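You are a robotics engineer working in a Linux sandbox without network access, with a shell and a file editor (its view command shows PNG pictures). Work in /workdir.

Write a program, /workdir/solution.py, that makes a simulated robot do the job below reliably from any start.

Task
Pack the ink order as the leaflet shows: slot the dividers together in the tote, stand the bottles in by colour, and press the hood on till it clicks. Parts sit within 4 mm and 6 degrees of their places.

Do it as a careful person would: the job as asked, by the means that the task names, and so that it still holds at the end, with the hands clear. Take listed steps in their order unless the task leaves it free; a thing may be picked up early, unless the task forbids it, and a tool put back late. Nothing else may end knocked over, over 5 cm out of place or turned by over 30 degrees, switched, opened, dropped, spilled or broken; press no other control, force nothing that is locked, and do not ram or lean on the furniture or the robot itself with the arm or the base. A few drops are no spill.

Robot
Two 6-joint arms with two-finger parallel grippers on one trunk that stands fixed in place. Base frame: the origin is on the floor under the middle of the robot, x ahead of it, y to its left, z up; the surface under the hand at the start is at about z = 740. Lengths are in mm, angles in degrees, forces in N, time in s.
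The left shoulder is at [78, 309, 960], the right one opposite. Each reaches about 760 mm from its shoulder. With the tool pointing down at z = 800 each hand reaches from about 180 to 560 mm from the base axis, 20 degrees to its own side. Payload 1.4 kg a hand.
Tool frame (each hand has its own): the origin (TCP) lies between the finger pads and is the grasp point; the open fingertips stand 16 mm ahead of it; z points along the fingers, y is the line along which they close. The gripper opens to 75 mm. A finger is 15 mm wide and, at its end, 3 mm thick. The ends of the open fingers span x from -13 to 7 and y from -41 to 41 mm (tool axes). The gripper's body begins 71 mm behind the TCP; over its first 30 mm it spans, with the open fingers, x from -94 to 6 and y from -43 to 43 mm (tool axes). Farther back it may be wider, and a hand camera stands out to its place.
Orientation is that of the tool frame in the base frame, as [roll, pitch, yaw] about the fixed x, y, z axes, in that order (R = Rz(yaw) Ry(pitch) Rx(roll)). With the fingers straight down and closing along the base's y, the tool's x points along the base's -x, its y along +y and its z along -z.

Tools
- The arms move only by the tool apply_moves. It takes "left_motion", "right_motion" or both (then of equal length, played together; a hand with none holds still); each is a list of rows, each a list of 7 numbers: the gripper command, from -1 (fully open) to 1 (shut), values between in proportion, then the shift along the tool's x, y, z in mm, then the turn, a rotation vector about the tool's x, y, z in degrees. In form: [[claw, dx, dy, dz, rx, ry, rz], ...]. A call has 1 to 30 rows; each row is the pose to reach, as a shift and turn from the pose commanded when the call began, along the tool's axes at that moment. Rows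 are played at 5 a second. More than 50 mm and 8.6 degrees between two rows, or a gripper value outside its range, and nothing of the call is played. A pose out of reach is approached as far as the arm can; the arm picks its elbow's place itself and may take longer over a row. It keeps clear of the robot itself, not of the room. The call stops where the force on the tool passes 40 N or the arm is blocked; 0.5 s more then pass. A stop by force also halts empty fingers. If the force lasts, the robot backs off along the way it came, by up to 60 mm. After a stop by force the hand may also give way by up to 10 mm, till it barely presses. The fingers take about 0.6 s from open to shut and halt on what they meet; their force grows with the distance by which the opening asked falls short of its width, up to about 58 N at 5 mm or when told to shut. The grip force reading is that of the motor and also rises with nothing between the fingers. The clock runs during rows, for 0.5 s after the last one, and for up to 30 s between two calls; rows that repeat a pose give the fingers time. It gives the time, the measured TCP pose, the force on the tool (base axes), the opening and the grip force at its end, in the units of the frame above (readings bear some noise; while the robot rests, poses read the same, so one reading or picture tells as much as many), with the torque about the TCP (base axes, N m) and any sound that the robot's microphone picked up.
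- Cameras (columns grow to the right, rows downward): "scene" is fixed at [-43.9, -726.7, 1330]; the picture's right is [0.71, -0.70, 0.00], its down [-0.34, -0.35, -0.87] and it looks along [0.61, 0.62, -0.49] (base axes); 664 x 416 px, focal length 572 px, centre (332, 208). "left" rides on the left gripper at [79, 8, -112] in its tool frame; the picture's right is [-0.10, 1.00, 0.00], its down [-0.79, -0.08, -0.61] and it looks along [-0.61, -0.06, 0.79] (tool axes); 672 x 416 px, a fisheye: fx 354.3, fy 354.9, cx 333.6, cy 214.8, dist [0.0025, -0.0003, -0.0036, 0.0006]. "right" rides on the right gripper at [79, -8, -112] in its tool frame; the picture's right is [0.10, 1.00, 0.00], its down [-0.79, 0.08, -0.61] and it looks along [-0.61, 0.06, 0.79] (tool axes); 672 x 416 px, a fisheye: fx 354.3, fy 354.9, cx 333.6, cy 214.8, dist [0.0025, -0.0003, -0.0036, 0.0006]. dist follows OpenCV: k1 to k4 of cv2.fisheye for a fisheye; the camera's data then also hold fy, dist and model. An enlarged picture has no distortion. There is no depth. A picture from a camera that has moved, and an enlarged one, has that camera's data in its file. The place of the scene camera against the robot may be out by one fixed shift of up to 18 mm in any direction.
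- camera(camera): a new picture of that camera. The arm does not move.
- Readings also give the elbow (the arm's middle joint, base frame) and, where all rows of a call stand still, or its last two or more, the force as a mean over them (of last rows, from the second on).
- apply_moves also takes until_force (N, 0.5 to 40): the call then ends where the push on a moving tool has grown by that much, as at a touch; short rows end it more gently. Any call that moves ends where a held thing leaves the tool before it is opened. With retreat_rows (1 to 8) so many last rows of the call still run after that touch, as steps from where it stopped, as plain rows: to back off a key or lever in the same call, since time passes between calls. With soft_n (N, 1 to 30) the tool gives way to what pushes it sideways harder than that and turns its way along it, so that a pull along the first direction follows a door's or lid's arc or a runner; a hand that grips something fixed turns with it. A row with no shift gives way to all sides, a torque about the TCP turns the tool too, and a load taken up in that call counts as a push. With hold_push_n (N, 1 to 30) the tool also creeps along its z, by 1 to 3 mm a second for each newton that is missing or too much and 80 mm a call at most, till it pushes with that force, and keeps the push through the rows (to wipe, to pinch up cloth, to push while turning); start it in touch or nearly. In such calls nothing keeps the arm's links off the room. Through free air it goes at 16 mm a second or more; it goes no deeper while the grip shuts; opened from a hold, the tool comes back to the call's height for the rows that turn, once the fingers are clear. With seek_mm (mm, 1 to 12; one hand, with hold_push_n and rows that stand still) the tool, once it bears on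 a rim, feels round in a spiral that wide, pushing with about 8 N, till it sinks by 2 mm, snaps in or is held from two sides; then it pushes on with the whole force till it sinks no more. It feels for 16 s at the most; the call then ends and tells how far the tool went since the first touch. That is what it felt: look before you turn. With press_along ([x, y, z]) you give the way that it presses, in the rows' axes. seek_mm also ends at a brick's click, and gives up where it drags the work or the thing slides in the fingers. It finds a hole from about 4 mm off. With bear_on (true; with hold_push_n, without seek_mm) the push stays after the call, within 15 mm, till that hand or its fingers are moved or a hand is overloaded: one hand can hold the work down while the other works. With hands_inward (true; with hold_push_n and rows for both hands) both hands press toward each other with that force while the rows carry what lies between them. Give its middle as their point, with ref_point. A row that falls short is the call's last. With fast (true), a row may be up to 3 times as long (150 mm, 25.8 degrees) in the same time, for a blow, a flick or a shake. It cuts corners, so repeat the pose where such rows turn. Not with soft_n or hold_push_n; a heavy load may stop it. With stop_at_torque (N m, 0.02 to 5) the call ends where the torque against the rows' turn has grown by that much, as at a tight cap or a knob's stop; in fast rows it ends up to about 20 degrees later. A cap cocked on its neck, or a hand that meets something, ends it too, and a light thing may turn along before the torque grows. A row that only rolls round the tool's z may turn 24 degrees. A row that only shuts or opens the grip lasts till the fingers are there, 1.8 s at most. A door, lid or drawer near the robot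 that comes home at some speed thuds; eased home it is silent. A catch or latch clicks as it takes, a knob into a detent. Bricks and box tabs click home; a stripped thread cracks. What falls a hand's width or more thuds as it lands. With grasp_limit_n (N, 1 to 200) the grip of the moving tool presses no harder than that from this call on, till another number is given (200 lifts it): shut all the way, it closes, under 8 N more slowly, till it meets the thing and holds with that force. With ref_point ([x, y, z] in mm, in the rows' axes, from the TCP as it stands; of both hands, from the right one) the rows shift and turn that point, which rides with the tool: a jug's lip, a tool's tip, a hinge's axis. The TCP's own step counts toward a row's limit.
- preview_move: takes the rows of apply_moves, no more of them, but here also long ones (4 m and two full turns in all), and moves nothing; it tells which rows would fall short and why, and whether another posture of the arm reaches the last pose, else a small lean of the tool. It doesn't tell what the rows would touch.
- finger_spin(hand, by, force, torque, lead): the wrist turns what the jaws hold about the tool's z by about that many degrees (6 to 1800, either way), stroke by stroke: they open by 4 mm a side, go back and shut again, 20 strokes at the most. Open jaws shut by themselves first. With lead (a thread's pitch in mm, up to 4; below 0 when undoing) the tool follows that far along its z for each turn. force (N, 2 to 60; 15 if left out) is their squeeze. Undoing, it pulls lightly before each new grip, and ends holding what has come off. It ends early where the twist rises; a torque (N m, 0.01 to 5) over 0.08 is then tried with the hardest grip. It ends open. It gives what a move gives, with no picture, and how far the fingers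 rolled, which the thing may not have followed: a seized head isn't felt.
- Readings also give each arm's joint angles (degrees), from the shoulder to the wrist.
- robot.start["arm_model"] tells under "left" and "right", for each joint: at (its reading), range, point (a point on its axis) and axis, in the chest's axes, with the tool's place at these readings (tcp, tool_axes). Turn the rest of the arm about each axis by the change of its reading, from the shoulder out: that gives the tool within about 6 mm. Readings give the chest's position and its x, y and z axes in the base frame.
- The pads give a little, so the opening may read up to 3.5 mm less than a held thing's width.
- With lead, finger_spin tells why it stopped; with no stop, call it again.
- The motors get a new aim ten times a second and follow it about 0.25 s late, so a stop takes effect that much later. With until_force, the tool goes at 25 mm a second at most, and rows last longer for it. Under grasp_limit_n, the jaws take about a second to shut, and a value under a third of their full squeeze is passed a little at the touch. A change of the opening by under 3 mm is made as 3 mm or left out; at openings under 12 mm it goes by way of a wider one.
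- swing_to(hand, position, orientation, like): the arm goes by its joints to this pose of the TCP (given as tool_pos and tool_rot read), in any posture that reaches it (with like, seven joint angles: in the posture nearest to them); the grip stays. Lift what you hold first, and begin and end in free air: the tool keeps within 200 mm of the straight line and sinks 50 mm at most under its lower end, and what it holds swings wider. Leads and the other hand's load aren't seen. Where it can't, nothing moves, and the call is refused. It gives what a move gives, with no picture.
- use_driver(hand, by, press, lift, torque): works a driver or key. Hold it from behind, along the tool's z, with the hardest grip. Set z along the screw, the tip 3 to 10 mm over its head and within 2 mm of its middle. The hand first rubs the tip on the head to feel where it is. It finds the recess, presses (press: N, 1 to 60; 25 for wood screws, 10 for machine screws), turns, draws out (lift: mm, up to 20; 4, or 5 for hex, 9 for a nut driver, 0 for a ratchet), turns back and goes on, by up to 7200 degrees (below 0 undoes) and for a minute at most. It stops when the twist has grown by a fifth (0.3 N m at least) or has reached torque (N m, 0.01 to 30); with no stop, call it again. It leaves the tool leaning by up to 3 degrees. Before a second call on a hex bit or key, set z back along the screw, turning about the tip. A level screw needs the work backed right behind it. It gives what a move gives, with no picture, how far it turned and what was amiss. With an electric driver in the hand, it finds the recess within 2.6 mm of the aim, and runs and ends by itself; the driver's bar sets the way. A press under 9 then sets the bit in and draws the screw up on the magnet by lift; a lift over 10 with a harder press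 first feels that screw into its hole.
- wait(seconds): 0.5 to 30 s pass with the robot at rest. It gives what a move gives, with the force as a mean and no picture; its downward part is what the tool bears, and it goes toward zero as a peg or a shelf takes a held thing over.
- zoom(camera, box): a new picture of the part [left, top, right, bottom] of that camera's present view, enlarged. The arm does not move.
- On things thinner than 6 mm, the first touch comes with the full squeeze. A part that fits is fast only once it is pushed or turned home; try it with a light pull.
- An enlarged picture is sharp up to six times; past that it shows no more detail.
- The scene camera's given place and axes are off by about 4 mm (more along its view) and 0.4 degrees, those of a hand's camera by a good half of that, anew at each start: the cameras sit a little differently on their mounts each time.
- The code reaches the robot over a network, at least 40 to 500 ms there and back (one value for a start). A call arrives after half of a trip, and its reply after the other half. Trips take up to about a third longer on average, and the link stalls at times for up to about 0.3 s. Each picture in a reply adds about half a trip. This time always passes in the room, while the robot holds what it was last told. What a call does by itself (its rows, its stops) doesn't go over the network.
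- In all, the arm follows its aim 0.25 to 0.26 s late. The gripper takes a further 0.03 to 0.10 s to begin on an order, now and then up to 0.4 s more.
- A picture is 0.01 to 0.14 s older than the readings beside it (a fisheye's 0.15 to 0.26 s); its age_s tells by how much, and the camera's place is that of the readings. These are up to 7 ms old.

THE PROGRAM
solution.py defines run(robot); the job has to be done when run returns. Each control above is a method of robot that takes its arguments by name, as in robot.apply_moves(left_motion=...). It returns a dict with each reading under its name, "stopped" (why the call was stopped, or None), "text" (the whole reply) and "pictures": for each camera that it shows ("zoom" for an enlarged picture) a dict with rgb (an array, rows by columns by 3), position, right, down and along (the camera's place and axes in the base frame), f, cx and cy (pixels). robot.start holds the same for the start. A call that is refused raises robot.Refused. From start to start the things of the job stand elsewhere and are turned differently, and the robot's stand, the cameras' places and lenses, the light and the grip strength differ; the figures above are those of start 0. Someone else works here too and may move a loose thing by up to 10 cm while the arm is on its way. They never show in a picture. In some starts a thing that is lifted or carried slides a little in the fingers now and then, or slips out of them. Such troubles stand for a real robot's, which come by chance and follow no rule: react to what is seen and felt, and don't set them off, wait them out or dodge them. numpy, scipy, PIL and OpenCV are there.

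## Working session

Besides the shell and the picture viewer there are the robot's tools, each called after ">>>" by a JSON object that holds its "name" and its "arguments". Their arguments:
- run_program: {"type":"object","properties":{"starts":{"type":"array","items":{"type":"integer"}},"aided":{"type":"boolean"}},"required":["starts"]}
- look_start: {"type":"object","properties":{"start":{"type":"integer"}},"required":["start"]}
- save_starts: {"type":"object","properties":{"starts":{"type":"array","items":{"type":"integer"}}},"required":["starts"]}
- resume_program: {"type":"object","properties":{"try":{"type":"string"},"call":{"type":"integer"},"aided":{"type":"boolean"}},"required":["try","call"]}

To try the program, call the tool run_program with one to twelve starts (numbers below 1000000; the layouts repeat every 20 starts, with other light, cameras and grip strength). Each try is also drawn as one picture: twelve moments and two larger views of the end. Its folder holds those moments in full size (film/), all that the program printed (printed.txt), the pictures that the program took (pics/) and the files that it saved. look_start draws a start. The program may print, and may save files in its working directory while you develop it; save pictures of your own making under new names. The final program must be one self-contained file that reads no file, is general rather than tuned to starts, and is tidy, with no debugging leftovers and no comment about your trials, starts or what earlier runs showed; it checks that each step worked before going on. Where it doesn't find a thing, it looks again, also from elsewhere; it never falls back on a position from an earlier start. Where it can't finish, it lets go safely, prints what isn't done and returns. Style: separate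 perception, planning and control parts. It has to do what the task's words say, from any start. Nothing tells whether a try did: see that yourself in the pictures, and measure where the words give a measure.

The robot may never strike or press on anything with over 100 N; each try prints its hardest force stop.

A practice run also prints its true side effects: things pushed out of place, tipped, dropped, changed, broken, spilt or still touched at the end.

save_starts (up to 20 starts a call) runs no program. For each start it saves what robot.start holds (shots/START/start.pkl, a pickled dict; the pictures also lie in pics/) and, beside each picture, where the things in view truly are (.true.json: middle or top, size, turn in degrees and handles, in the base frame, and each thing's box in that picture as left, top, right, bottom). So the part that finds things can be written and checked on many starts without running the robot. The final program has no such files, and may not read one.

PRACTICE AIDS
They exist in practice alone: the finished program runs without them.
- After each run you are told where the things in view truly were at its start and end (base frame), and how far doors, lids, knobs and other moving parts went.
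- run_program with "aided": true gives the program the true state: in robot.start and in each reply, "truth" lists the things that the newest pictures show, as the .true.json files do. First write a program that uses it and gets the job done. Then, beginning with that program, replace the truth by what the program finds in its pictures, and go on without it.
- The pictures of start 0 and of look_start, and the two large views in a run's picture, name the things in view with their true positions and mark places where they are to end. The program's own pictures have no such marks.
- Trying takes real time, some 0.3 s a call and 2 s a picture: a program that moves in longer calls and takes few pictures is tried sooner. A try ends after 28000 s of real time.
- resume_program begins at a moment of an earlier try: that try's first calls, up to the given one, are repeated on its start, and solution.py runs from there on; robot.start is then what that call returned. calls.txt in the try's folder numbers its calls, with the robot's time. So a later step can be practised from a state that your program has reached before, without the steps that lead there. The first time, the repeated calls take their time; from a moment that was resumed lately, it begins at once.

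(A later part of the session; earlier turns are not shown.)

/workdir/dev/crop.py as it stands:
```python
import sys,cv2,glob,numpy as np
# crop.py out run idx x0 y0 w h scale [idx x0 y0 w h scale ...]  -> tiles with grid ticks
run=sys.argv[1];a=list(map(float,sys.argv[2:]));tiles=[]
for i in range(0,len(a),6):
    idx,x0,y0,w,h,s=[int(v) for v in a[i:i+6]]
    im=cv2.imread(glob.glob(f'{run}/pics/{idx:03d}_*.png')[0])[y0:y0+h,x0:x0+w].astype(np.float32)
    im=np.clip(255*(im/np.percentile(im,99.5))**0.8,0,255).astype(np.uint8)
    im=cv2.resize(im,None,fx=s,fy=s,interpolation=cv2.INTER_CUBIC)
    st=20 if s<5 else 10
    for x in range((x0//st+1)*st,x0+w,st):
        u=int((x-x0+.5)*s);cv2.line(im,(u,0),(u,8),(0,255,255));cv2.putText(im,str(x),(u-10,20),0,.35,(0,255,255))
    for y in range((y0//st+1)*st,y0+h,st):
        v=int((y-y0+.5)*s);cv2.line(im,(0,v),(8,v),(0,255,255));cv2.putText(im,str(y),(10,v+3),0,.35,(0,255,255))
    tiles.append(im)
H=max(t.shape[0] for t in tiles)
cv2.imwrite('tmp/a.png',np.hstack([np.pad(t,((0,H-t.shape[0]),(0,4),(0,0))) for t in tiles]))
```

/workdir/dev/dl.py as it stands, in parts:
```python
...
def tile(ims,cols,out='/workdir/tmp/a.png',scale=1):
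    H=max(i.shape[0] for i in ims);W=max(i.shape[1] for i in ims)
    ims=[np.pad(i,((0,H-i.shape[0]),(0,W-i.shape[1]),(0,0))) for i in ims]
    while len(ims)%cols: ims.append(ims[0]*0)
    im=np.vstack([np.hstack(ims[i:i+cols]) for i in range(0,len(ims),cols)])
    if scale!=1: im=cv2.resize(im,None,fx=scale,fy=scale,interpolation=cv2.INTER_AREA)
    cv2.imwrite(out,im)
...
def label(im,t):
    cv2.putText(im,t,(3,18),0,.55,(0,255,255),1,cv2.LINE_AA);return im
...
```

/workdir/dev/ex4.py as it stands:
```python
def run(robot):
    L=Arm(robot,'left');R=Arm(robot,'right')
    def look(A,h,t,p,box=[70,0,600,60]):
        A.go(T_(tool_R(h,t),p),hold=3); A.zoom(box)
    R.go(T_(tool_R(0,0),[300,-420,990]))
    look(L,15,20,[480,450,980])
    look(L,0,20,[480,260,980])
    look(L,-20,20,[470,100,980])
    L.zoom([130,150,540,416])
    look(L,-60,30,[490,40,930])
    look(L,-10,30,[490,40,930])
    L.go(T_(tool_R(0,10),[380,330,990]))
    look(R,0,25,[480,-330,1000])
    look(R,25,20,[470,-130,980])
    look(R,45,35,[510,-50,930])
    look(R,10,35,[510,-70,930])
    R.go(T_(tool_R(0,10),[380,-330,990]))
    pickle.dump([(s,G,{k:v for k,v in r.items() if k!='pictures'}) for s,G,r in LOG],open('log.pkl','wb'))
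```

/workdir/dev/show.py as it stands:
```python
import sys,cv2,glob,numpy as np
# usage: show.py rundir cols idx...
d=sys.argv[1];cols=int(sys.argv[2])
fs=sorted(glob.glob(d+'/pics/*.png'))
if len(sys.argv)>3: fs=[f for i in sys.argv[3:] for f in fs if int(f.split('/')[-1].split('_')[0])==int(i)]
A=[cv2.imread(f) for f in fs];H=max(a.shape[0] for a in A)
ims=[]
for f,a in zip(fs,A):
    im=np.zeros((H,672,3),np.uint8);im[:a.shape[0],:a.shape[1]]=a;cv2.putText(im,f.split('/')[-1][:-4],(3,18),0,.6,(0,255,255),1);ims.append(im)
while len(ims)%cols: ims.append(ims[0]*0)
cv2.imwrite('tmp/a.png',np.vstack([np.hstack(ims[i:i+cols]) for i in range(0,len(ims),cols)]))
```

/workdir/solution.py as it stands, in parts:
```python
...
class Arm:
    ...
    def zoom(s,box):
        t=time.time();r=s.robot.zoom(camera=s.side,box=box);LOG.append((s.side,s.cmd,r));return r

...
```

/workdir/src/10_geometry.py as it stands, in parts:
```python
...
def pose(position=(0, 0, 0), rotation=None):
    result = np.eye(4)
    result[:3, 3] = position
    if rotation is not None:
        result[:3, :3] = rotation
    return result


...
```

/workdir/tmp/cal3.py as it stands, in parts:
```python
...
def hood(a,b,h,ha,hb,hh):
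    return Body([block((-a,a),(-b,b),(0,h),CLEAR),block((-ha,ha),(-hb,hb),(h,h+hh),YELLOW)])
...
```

```bash
cd /workdir; ls runs/008_start13/pics/*.png | xargs -n1 basename | tr '\n' ' '
python3 - <<'E'
import sys;sys.path.insert(0,'/workdir/dev')
from dl import *
fs=sorted(glob.glob('/workdir/runs/008_start13/pics/*zoom.png'))
tile([label(cv2.imread(f),f[-12:]) for f in fs],5,scale=.6)
E
```

```text
000_left.png 000_right.png 000_scene.png 003_zoom.png 006_zoom.png 008_zoom.png 009_zoom.png 011_zoom.png 014_zoom.png 018_zoom.png 020_zoom.png 022_zoom.png 025_zoom.png 
```

View /workdir/tmp/a.png

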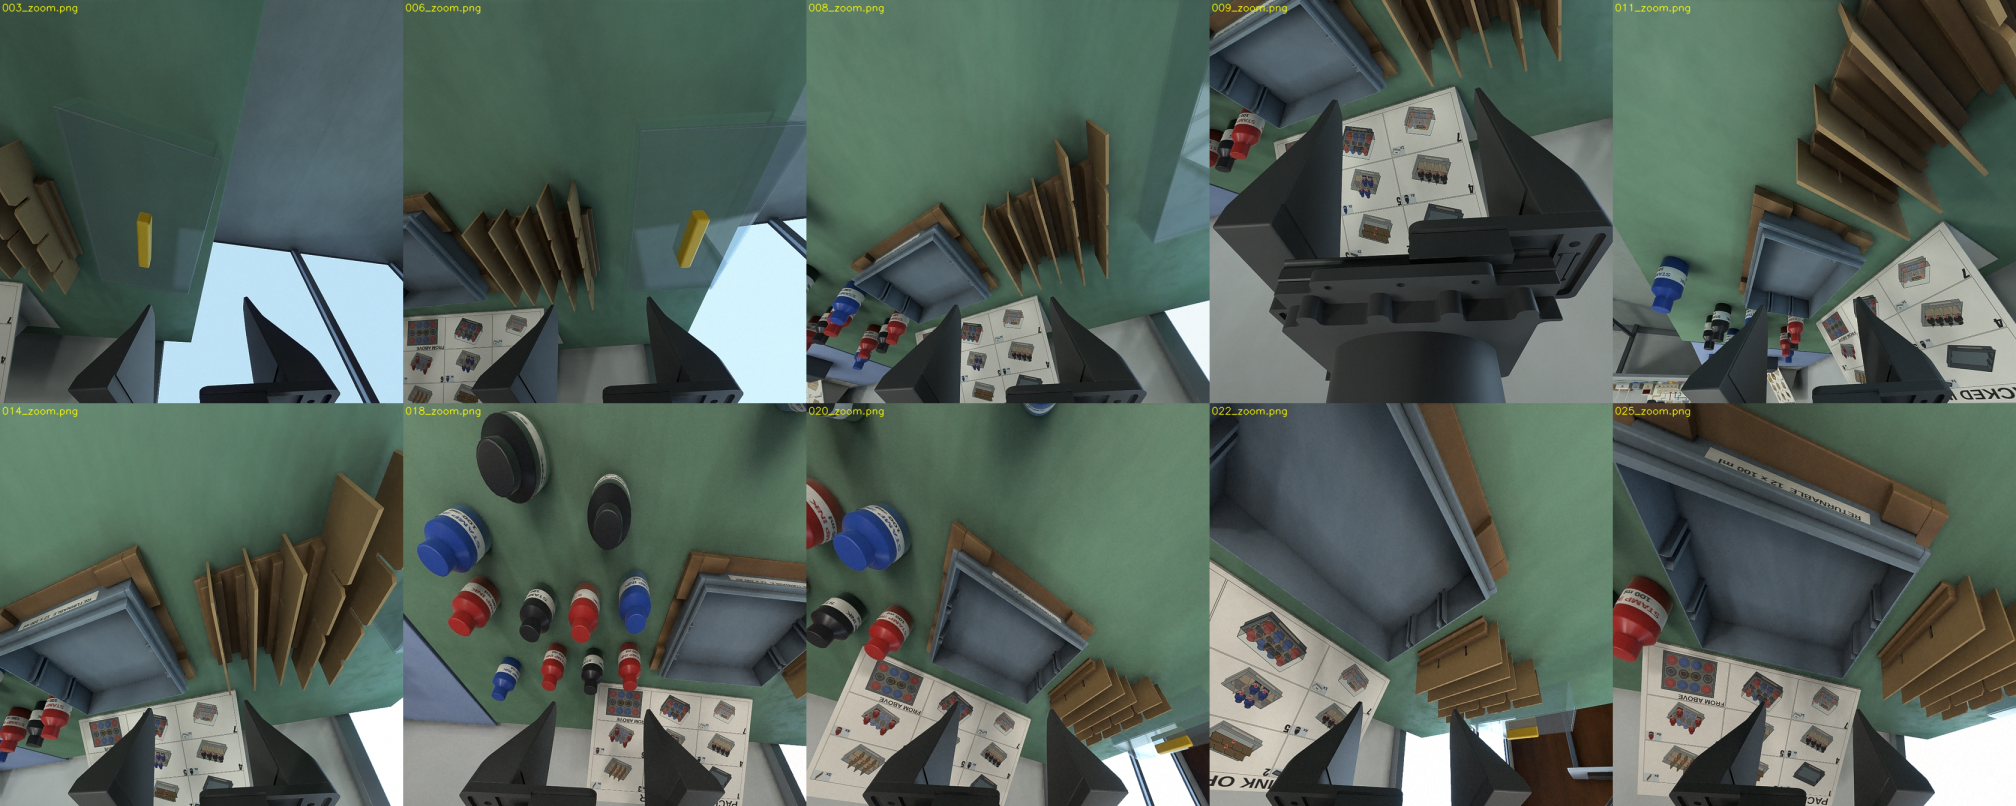

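```bash
cd /workdir && ls && ls src dev tmp runs | head -120
```

```text
dev
pics
runs
shots
solution.py
src
start0
tmp
dev:
crop.py
dl.py
ex1.py
ex2.py
ex3.py
ex4.py
exlib.py
kin.py
show.py

runs:
002_start1
003_start2
004_start2
005_start2
006_start9
007_start0
007_start1
007_start2
007_start3
007_start4
007_start5
007_start6
007_start7
007_start8
007_start9
008_start10
008_start11
008_start12
008_start13
008_start14
008_start15
008_start16
008_start17
008_start18
008_start19

src:
10_geometry.py
20_models.py
30_vision.py

tmp:
a.png
b.png
ba.py
cal.py
cal2.py
cal3.py
g.py
k.py
m0.png
m1.png
m2.png
m3.png
mont.py
tr.py
```

```bash
cd /workdir && cat src/10_geometry.py src/20_models.py
```

```text
import itertools
from dataclasses import dataclass, field

import cv2
import numpy as np
from scipy.optimize import least_squares
from scipy.spatial import ConvexHull
from scipy.spatial.transform import Rotation

# =============================================================================
# Geometry.  Lengths are in mm, angles in degrees, poses are 4 x 4 matrices.
# =============================================================================

UP = np.array([0.0, 0.0, 1.0])


def turn(vector):
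    """Rotation matrix of a rotation vector."""
    return cv2.Rodrigues(np.radians(np.asarray(vector, float)))[0]


def turn_of(matrix):
    """Rotation vector of a rotation matrix."""
    return Rotation.from_matrix(matrix[:3, :3]).as_rotvec(degrees=True)


def pose(position=(0, 0, 0), rotation=None):
    result = np.eye(4)
    result[:3, 3] = position
    if rotation is not None:
        result[:3, :3] = rotation
    return result


def upright(position, yaw=0.0):
    return pose(position, turn([0, 0, yaw]))


def yaw_of(frame):
    return np.degrees(np.arctan2(frame[1, 0], frame[0, 0]))


def inverse(frame):
    return pose(-frame[:3, :3].T @ frame[:3, 3], frame[:3, :3].T)


def apply(frame, points):
    return np.asarray(points, float) @ frame[:3, :3].T + frame[:3, 3]


def nudge(frame, step):
    """The frame after a shift and a turn along its own axes."""
    return frame @ pose(step[:3], turn(step[3:]))


def offset(start, end):
    """The shift and turn, along the axes of start, that lead to end."""
    change = inverse(start) @ end
    return np.r_[change[:3, 3], turn_of(change)]


def shifted(frame, shift):
    return pose(shift) @ frame


def nearest_rotation(columns):
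    u, _, v = np.linalg.svd(np.array(columns, float).T)
    return u @ v


def unit(vectors):
    return vectors / (np.linalg.norm(vectors, axis=-1, keepdims=True) + 1e-12)


def angle_between(a, b):
    return np.degrees(np.arccos(np.clip(unit(a) @ unit(b), -1, 1)))


def wrap(angle, period=360.0):
    return (angle + period / 2) % period - period / 2


def tool_rotation(heading, lean):
    """Fingers down and closing level, leaning forward along the heading."""
    return turn([0, 0, heading]) @ turn([0, -lean, 0]) @ np.diag([-1.0, 1.0, -1.0])


class Solid:
    """A convex piece of one material: its bounding planes and its edges."""

    def __init__(self, corners, material, edged=True):
        self.corners = np.array(corners, float)
        self.material = material
        hull = ConvexHull(self.corners)
        self.planes = np.unique(hull.equations.round(5), axis=0)
        self.edges = []
        for face, others in enumerate(hull.neighbors if edged else []):
            for other in others[others > face]:
                if hull.equations[face, :3] @ hull.equations[other, :3] < 0.98:
                    ends = np.intersect1d(hull.simplices[face], hull.simplices[other])
                    self.edges.append(self.corners[ends])


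def block(xs, ys, zs, material, edged=True):
    return Solid(list(itertools.product(xs, ys, zs)), material, edged)


class Body:
    """A rigid thing, made of convex solids."""

    def __init__(self, solids):
        self.solids = solids
        self.materials = np.array([solid.material for solid in solids])
        most = max(len(solid.planes) for solid in solids)
        self.planes = np.array([np.resize(s.planes, (most, 4)) for s in solids], np.float32)
        corners = np.vstack([solid.corners for solid in solids])
        self.middle = (corners.min(0) + corners.max(0)) / 2
        self.radius = np.linalg.norm(corners - self.middle, axis=1).max()

    def outline(self, eye, spacing):
        """Points along the edges, with the edges' directions."""
        points, directions = [np.zeros((0, 3))], [np.zeros((0, 3))]
        for start, end in (edge for solid in self.solids for edge in solid.edges):
            length = np.linalg.norm(end - start)
            if length > 2.5:
                count = int(np.ceil(length / spacing))
                points.append(start + np.outer((np.arange(count) + 0.5) / count, end - start))
                directions.append(np.tile((end - start) / length, (count, 1)))
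        return np.vstack(points), np.vstack(directions)

    def hit(self, eye, rays):
        """Distance, material and face normal where unit rays first meet the body."""
        distance = np.full(len(rays), np.inf)
        material = np.zeros(len(rays), int)
        normal = np.zeros((len(rays), 3))
        to_middle = self.middle - eye
        ahead = np.maximum(rays @ to_middle, 0)
        near = np.flatnonzero(to_middle @ to_middle - ahead ** 2 < self.radius ** 2)
        if len(near):
            height = self.planes[..., :3] @ eye.astype(np.float32) + self.planes[..., 3]
            slope = self.planes[..., :3] @ rays[near].T.astype(np.float32) + np.float32(1e-9)
            crossing = -height[..., None] / slope
            entries = np.where(slope < 0, crossing, np.float32(-np.inf))
            entry = entries.max(1)
            leave = np.where(slope > 0, crossing, np.float32(np.inf)).min(1)
            entry[(entry > leave) | (entry < 0)] = np.inf
            first, index = entry.argmin(0), np.arange(len(near))
            distance[near] = entry[first, index]
            material[near] = self.materials[first]
            normal[near] = self.planes[first, entries[first, :, index].argmax(1), :3]
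        return distance, material, normal

    def clearance(self, points):
        """A lower bound on each point's distance from the body; negative inside."""
        heights = self.planes[..., :3] @ points.T.astype(np.float32) + self.planes[..., 3:]
        return heights.max(1).min(0)


class RoundBody(Body):
    """A body turned about its z axis, from bands (r0, z0, r1, z1, material)."""

    def __init__(self, bands):
        self.bands = bands
        angles = np.linspace(0, 2 * np.pi, 20, endpoint=False)
        ring = 1.006 * np.c_[np.cos(angles), np.sin(angles)]
        super().__init__([
            Solid([[*(r * p), z] for r, z in ((r0, z0), (r1, z1)) for p in ring], material, False)
            for r0, z0, r1, z1, material in bands])

    def outline(self, eye, spacing):
        points, directions = [], []
        for r, z in {end for band in self.bands for end in (band[:2], band[2:4])}:
            angles = np.linspace(0, 2 * np.pi, int(2 * np.pi * r / spacing), endpoint=False)
            points.append(np.c_[r * np.cos(angles), r * np.sin(angles), np.full(len(angles), z)])
            directions.append(np.c_[-np.sin(angles), np.cos(angles), 0 * angles])
        for r0, z0, r1, z1, _ in self.bands:
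            grazing = (r0 + (r1 - r0) / (z1 - z0) * (eye[2] - z0)) / (np.hypot(*eye[:2]) + 1e-9)
            count = int(np.ceil((z1 - z0) / spacing))
            for side in (-1, 1) if abs(grazing) < 1 else ():
                angle = np.arctan2(eye[1], eye[0]) + side * np.arccos(grazing)
                start, end = (np.array([r * np.cos(angle), r * np.sin(angle), z])
                              for r, z in ((r0, z0), (r1, z1)))
                points.append(start + np.outer((np.arange(count) + 0.5) / count, end - start))
                directions.append(np.tile(unit(end - start), (count, 1)))
        return np.vstack(points), np.vstack(directions)


# =============================================================================
# The shapes of the things and of the hand.
# =============================================================================

OTHER, HAND, PLASTIC, WOOD, CARD, LABEL, BLACK, BLUE, RED, YELLOW, CLEAR, GREEN = range(12)

TOTE_SIZE = dict(a=74.5, b=99.5, zf=10.0, zt=64.0, t=3.0, flat=0.8, zc=60.0, zl=51.0, fw=8.5, ft=4.5,
                 na=93.4, nb=120.0, nz=5.5, bz=17.5, ri=2.1, ro=5.2, rd=5.6, zr=63.0, zk=58.0, bl=34.0, bw=15.6,
                 la=60.5, l0=14.0, l1=39.0, g=25.0)


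def tote_body(a, b, zf, zt, t, flat, zc, zl, fw, ft, na, nb, nz, bz, ri, ro, rd, zr, zk, bl, bw, la, l0, l1, g):
    solids = [block((-na, na), (-nb, nb), (0, nz), WOOD),
              block((-a - t, a + t), (-b - t, b + t), (nz, zf), PLASTIC),
              block((-a - t - 0.2, -a - t), (-la, la), (l0, l1), LABEL)]
    section = [(0, zf), (t, zf), (t, zc), (flat, zt), (0, zt)]
    for s in (-1, 1):
        solids += [
            Solid([(s * (a + d), e * (b + d), z) for d, z in section for e in (-1, 1)], PLASTIC),
            Solid([(e * (a + d), s * (b + d), z) for d, z in section for e in (-1, 1)], PLASTIC),
            block((s * (a + t), s * (a + fw)), (-b - t, b + t), (zl - ft, zl), PLASTIC),
            block((-a - fw, a + fw), (s * (b + t), s * (b + fw)), (zl - ft, zl), PLASTIC)]
        for e in (-1, 1):
            solids += [
                block((e * na, e * (na - bw)), (s * (nb - bw), s * (nb - bw - bl)), (nz, bz), WOOD),
                block((e * na, e * (na - bw - bl)), (s * nb, s * (nb - bw)), (nz, bz), WOOD)]
            rib = [(ri, zf), (ro, zf), (ro, zr), (ro - 0.3, zr), (ri, zk)]
            solids += [Solid([(e * g + k * d, s * y, z) for d, z in rib for y in (b, b - rd)], PLASTIC)
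                       for k in (-1, 1)]
    return Body(solids)


def hand_body(opening, margin=0.0):
    """Fingers, body and camera boom in the tool frame, grown by a margin."""
    half, m = opening / 2, margin
    sections = [(16 + m, -8, 4, 2.5), (0, -24, 5, 5.5), (-30, -55, 5.5, 14.5), (-58, -95, 6, 23)]
    solids = [block((-95 - m, 7 + m), (-max(43, half + 24) - m, max(43, half + 24) + m), (-92, -56 + m), HAND, False),
              block((-86, -14 + m), (-30 - m, 30 + m), (-200, -92), HAND, False)]
    for s in (-1, 1):
        solids += [Solid([(x, s * y, z) for z, x0, x1, thick in pair
                          for x in (x0 - m, x1 + m) for y in (half - m, half + thick + m)], HAND, False)
                   for pair in zip(sections, sections[1:])]
    return Body(solids)
```

```bash
cd /workdir && cat src/30_vision.py dev/dl.py
```

```text
# =============================================================================
# Perception, part 1: pictures, colours, and fitting shapes to their edges.
# =============================================================================

# For each material the range of log(red / green) and log(blue / green).
HUES = {
    PLASTIC: ((-0.36, 0.04), (0.00, 0.36)),
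    WOOD: ((0.02, 0.75), (-0.80, -0.15)),
    CARD: ((-0.05, 0.55), (-0.85, -0.15)),
    LABEL: ((-0.20, 0.20), (-0.22, 0.18)),
    BLACK: ((-0.28, 0.22), (-0.25, 0.28)),
    BLUE: ((-1.50, -0.15), (0.42, 1.60)),
    RED: ((0.70, 3.00), (-0.50, 0.60)),
    YELLOW: ((0.00, 0.45), (-3.00, -0.80)),
    GREEN: ((-0.70, -0.20), (-0.48, -0.08)),
}


def likeness(rgb, material):
    """How well colours agree with a material, from 0 to 1."""
    if material not in HUES:
        return np.ones(rgb.shape[:-1], np.float32)
    logs = np.log(rgb + np.float32(6))
    miss = 0
    for channel, (low, high) in zip((0, 2), HUES[material]):
        hue = logs[..., channel] - logs[..., 1]
        miss = miss + (hue - np.clip(hue, low, high)) ** 2
    return np.exp(-miss / np.float32(2 * 0.06 ** 2))


class View:
    """A picture with its camera.  Points are given in the camera's frame."""

    def __init__(self, picture):
        self.rgb = picture["rgb"].astype(np.float32)
        axes = nearest_rotation([picture[name] for name in ("right", "down", "along")])
        self.camera = pose(picture["position"], axes)
        self.focal = np.array([picture["f"], picture.get("fy", picture["f"])])
        self.centre = np.array([picture["cx"], picture["cy"]]) - 0.5
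        self.fisheye = picture.get("model") == "fisheye"
        self.distortion = np.array(picture["dist"] if self.fisheye else np.zeros(4), float)
        self.size = np.array(self.rgb.shape[1::-1])

    def _bend(self, angle):
        return 1 + sum(k * angle ** (2 * i + 2) for i, k in enumerate(self.distortion))

    def project(self, points):
        points = np.asarray(points, float)
        if not self.fisheye:
            return points[..., :2] / np.maximum(points[..., 2:], 1e-3) * self.focal + self.centre
        angle = np.arctan2(np.linalg.norm(points[..., :2], axis=-1, keepdims=True), points[..., 2:])
        return unit(points[..., :2]) * angle * self._bend(angle) * self.focal + self.centre

    def rays(self, pixels):
        flat = (np.asarray(pixels, float) - self.centre) / self.focal
        if not self.fisheye:
            return unit(np.concatenate([flat, np.ones_like(flat[..., :1])], -1))
        bent = np.linalg.norm(flat, axis=-1, keepdims=True)
        angle = bent / self._bend(bent)
        return np.concatenate([unit(flat) * np.sin(angle), np.cos(angle)], -1)

    def contains(self, pixels, border=0):
        return np.all((pixels >= border) & (pixels <= self.size - 1 - border), axis=-1)

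    def sample(self, pixels):
        """Colours at an array of (rows, columns, 2) pixel places."""
        return cv2.remap(self.rgb, pixels.astype(np.float32), None, cv2.INTER_LINEAR,
                         borderMode=cv2.BORDER_REPLICATE)


def trace(placed, rays):
    """What rays from the camera meet among (body, pose in the camera's frame) pairs."""
    distance = np.full(len(rays), 1e5)
    material, owner = np.full(len(rays), OTHER), np.full(len(rays), -1)
    normal = np.zeros((len(rays), 3))
    for index, (body, frame) in enumerate(placed):
        found = body.hit(inverse(frame)[:3, 3], rays @ frame[:3, :3])
        nearer = found[0] < distance
        distance[nearer], material[nearer], owner[nearer] = found[0][nearer], found[1][nearer], index
        normal[nearer] = found[2][nearer] @ frame[:3, :3].T
    return distance, material, normal, owner


class EdgeSet:
    """The visible edge points of one body, and the picture's edges that may be theirs."""

    CANDIDATES = 6

    def __init__(self, view, placed, index, reach, spacing=4.0):
        self.view, self.index = view, index
        self._predict(placed, spacing)
        self._search(reach)

    def _predict(self, placed, spacing):
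        view, (body, frame) = self.view, placed[self.index]
        points, directions = body.outline(inverse(frame)[:3, 3], spacing)
        seen = apply(frame, points)
        pixels = view.project(seen)
        along = view.project(apply(frame, points + 0.5 * directions)) - pixels
        keep = view.contains(pixels, 5) & (seen[:, 2] > 5) & (np.linalg.norm(along, axis=1) > 0.15)
        keep[keep] = trace(placed, unit(seen[keep]))[0] > np.linalg.norm(seen[keep], axis=1) - 1.5
        points, seen, pixels = points[keep], seen[keep], pixels[keep]
        across = unit(along[keep]) @ np.array([[0.0, 1.0], [-1.0, 0.0]])
        rays = [view.rays(pixels + step * across) for step in (-3.0, -1.0, 1.0, 3.0)]
        depth, material, normal, owner = (
            part.reshape(4, len(points), *part.shape[1:]) for part in trace(placed, np.vstack(rays)))

        def step_between(i, j):
            gap = np.abs(np.sum((rays[j] * depth[j][:, None] - rays[i] * depth[i][:, None]) * normal[i], 1))
            return (gap > 4) & ((owner[i] >= 0) | (owner[j] >= 0)) | (material[i] != material[j])

        def crease_between(i, j):
            return np.linalg.norm(normal[i] - normal[j], axis=1) > 0.45

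        crowded = step_between(0, 1) | step_between(2, 3)
        busy = crease_between(0, 1) | crease_between(2, 3)
        keep = ~crowded & (step_between(1, 2) | crease_between(1, 2) & ~busy)
        keep &= (material != HAND).all(0) & (owner[1:3] == self.index).any(0)
        _, first = np.unique(np.round(points[keep] / 0.3), axis=0, return_index=True)
        keep = np.flatnonzero(keep)[first]
        self.points, self.pixels, self.across = points[keep], pixels[keep], across[keep]
        self.sides = material[1:3, keep]
        self.scale = view.focal[0] / np.linalg.norm(seen[keep], axis=1)

    def _search(self, reach):
        count = len(self.points)
        self.places, self.merits = np.zeros((2, count, self.CANDIDATES))
        if not count:
            return
        half = int(np.clip(reach * np.median(self.scale), 5, 70))
        steps = np.arange(-half - 2, half + 3.0)
        line = self.pixels[:, None] + steps[:, None] * self.across[:, None]
        along = self.across[:, None, ::-1] * [1, -1]
        profile = np.mean([self.view.sample(line + k * along) for k in (-2.4, -0.8, 0.8, 2.4)], 0)
        slope = np.linalg.norm(profile[:, 2:] - profile[:, :-2], axis=2)
        before, here, after = slope[:, :-2], slope[:, 1:-1], slope[:, 2:]
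        sides = profile[:, :-4], profile[:, 4:]
        contrast = np.maximum(here - 2.0, 0) / (8 + 0.1 * profile[:, 2:-2].mean(2))
        merit = contrast / (contrast + 0.6) * ((here >= before) & (here > after))
        merit *= self.view.contains(line[:, 2:-2], 2)
        for colours, materials in zip(sides, self.sides):
            for material in np.unique(materials):
                rows = materials == material
                merit[rows] *= 0.05 + 0.95 * likeness(colours[rows], material)
        peak = steps[2:-2] + np.clip(0.5 * (after - before) / (2 * here - before - after + 1e-6), -1, 1)
        best = np.argsort(-merit, axis=1)[:, :self.CANDIDATES]
        self.merits = np.take_along_axis(merit, best, 1)
        self.places = np.take_along_axis(peak, best, 1)

    def moved(self, frame):
        """How far each point has moved across its edge, in pixels, with the body at frame."""
        return np.sum((self.view.project(apply(frame, self.points)) - self.pixels) * self.across, 1)

    def pull(self, frame, blur):
        """For each point the way to its likeliest edge, and a weight."""
        sigma = np.maximum(blur * self.scale, 0.8)[:, None]
        gaps = self.places - self.moved(frame)[:, None]
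        belief = self.merits * np.exp(-0.5 * (gaps / sigma) ** 2)
        total = belief.sum(1)
        return (belief * gaps).sum(1) / (total + 1e-9), total / (total + 0.15) / sigma[:, 0] ** 2

    def support(self, frame):
        """For each point the merit of the edge that it lies on."""
        gaps = self.places - self.moved(frame)[:, None]
        return (self.merits * np.exp(-0.5 * (gaps / 1.2) ** 2)).max(1, initial=0)


@dataclass
class Fit:
    frame: np.ndarray      # the body's pose in the camera's frame
    support: float         # the mean merit of the edges under its outline, 0 to 1
    points: int
    doubt: np.ndarray      # standard deviations of its shift and turn


def fit_body(view, body, expected, spread, others=(), reach=8.0, start=None, spacing=4.0):
    """Fit one body to the picture's edges, among other bodies that may hide it.

    spread is the doubt about the expected pose: standard deviations of the shift
    and turn along the body's axes, or their covariance.  reach is how far its
    outline may be from the picture's, in mm.
    """
    spread = np.asarray(spread, float)
    prior = np.linalg.inv(spread) if spread.ndim == 2 else np.diag(spread ** -2.0)
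    frame, information = expected if start is None else start, prior
    while True:
        edges = EdgeSet(view, [(body, frame), *others], 0, reach, spacing)
        if len(edges.points) < 8:
            return Fit(frame, 0.0, len(edges.points), np.full(6, np.inf))
        for blur in reach * np.array([0.5, 0.35, 0.25, 0.18, 0.12, 0.12]):
            gaps, weights = edges.pull(frame, blur)
            now = edges.moved(frame)
            slopes = np.array([edges.moved(nudge(frame, 0.01 * e)) - now for e in np.eye(6)]) / 0.01
            weights = weights * spacing / 12.0
            information = prior + (slopes * weights) @ slopes.T
            wish = slopes @ (weights * gaps) + prior @ offset(frame, expected)
            frame = nudge(frame, np.linalg.solve(information, wish))
        if reach < 2.0:
            return Fit(frame, float(edges.support(frame).mean()), len(edges.points),
                       np.sqrt(np.diag(np.linalg.inv(information))))
        reach /= 2.5
import glob,json,pickle,sys,time
for _f in sorted(glob.glob('/workdir/src/[0-9]*.py')):
    exec(compile(open(_f).read(),_f,'exec'),globals())
np.set_printoptions(precision=2,suppress=True,linewidth=170)
def load(run,i):
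    f=glob.glob(f'/workdir/runs/{run}*/pics/{i:03d}_*.png')[0]
    p=json.load(open(f[:-4]+'.json'));p['rgb']=cv2.imread(f)[:,:,::-1]
    return View(p)
def draw(view,placed,idx=(0,),s=1,gain=None):
    im=view.rgb[:,:,::-1]
    im=np.clip(255*(im/np.percentile(im,98))**0.8,0,255).astype(np.uint8)
    im=cv2.resize(im,None,fx=s,fy=s,interpolation=cv2.INTER_CUBIC)
    for i in idx:
        e=EdgeSet(view,placed,i,1.5,3.0); sup=e.support(placed[i][1])
        for p,q in zip(e.pixels,sup):
            cv2.circle(im,tuple(int(round(x)) for x in ((p+.5)*s-.5)*8),int(8*(1 if s==1 else 1.3)),(0,255,0) if q>.25 else (0,0,255),-1,cv2.LINE_AA,3)
    return im
def tile(ims,cols,out='/workdir/tmp/a.png',scale=1):
    H=max(i.shape[0] for i in ims);W=max(i.shape[1] for i in ims)
    ims=[np.pad(i,((0,H-i.shape[0]),(0,W-i.shape[1]),(0,0))) for i in ims]
    while len(ims)%cols: ims.append(ims[0]*0)
    im=np.vstack([np.hstack(ims[i:i+cols]) for i in range(0,len(ims),cols)])
    if scale!=1: im=cv2.resize(im,None,fx=scale,fy=scale,interpolation=cv2.INTER_AREA)
    cv2.imwrite(out,im)
def mount(side):
    s=1 if side=='left' else -1
    return pose([79,8*s,-112],nearest_rotation([[-.1*s,1,0],[-.79,-.08*s,-.61],[-.61,-.06*s,.79]]))
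def label(im,t):
    cv2.putText(im,t,(3,18),0,.55,(0,255,255),1,cv2.LINE_AA);return im
def calibrate(make,P,fixed,groups,iters=6,verbose=True):
    """groups: list of [views, frame, others]; refines P and frames"""
    keys=[k for k in P if k not in fixed]
    for it in range(iters):
        B=make(**P);Bs=[make(**{**P,k:P[k]+.001}) for k in keys]
        n=len(keys)+6*len(groups);H=np.eye(n)*1e-2;g=np.zeros(n)
        for gi,(vs,T,oth) in enumerate(groups):
            eye=inverse(T)[:3,3];O=B.outline(eye,2.0001)[0]
            if isinstance(B,RoundBody):
                from scipy.spatial import cKDTree
                dO=[]
                for b in Bs:
                    o=b.outline(eye,2.0001)[0];d=o[cKDTree(o).query(O)[1]]-O;d[np.linalg.norm(d,axis=1)>.01]=0;dO.append(d*1000)
            else:
                corners=lambda b:np.vstack([s.corners for s in b.solids]);C=corners(B);E=[];o=0
                for s in B.solids:
                    for e in s.edges: E.append([o+np.argmin(np.abs(s.corners-p).sum(1)) for p in e])
                    o+=len(s.corners)
                E=np.array(E);A=C[E[:,0]];D=C[E[:,1]]-A;dC=[(corners(b)-C)*1000 for b in Bs]
            for v in vs:
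                e=EdgeSet(v,[(B,T),*oth],0,3.5 if it<iters/2 else 1.2,2.0001)
                if len(e.points)<10: continue
                gaps,w=e.pull(T,1.5 if it<iters/3 else .6 if it<iters*2/3 else .25);now=e.moved(T);p0=e.points.copy()
                if isinstance(B,RoundBody):
                    j=cKDTree(O).query(p0)[1];dP=[d[j] for d in dO]
                else:
                    lam=np.clip(((p0[:,None]-A)*D).sum(2)/(D*D).sum(1),0,1);d=np.linalg.norm(A+lam[...,None]*D-p0[:,None],axis=2);j=d.argmin(1);l=lam[np.arange(len(j)),j][:,None]
                    dP=[(1-l)*d[E[j,0]]+l*d[E[j,1]] for d in dC]
                J=np.zeros((n,len(gaps)))
                for ki in range(len(keys)):
                    e.points=p0+.01*dP[ki];J[ki]=(e.moved(T)-now)/.01
                e.points=p0
                J[len(keys)+6*gi:len(keys)+6*gi+6]=np.array([e.moved(nudge(T,.01*x))-now for x in np.eye(6)])/.01
                H+=(J*w)@J.T;g+=J@(w*gaps)
        x=np.linalg.solve(H+np.diag([.5]*len(keys)+[0]*6*len(groups)),g)
        for k,d in zip(keys,x): P[k]+=d
        for i,G in enumerate(groups): G[1]=nudge(G[1],x[len(keys)+6*i:len(keys)+6*i+6])
        if verbose and it>=iters-2: print({k:round(float(v),2) for k,v in P.items()})
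    return P
def multi(view,body,T,spread,oth=(),n=12,reach=10,seed=0):
    rng=np.random.default_rng(seed)
    fs=[fit_body(view,body,T,spread,oth,reach,start=nudge(T,rng.normal(size=6)*np.array(spread)*(.7 if i else 0))) for i in range(n)]
    return max(fs,key=lambda f:f.support*min(1,f.points/max(g.points for g in fs)*1.3))
```

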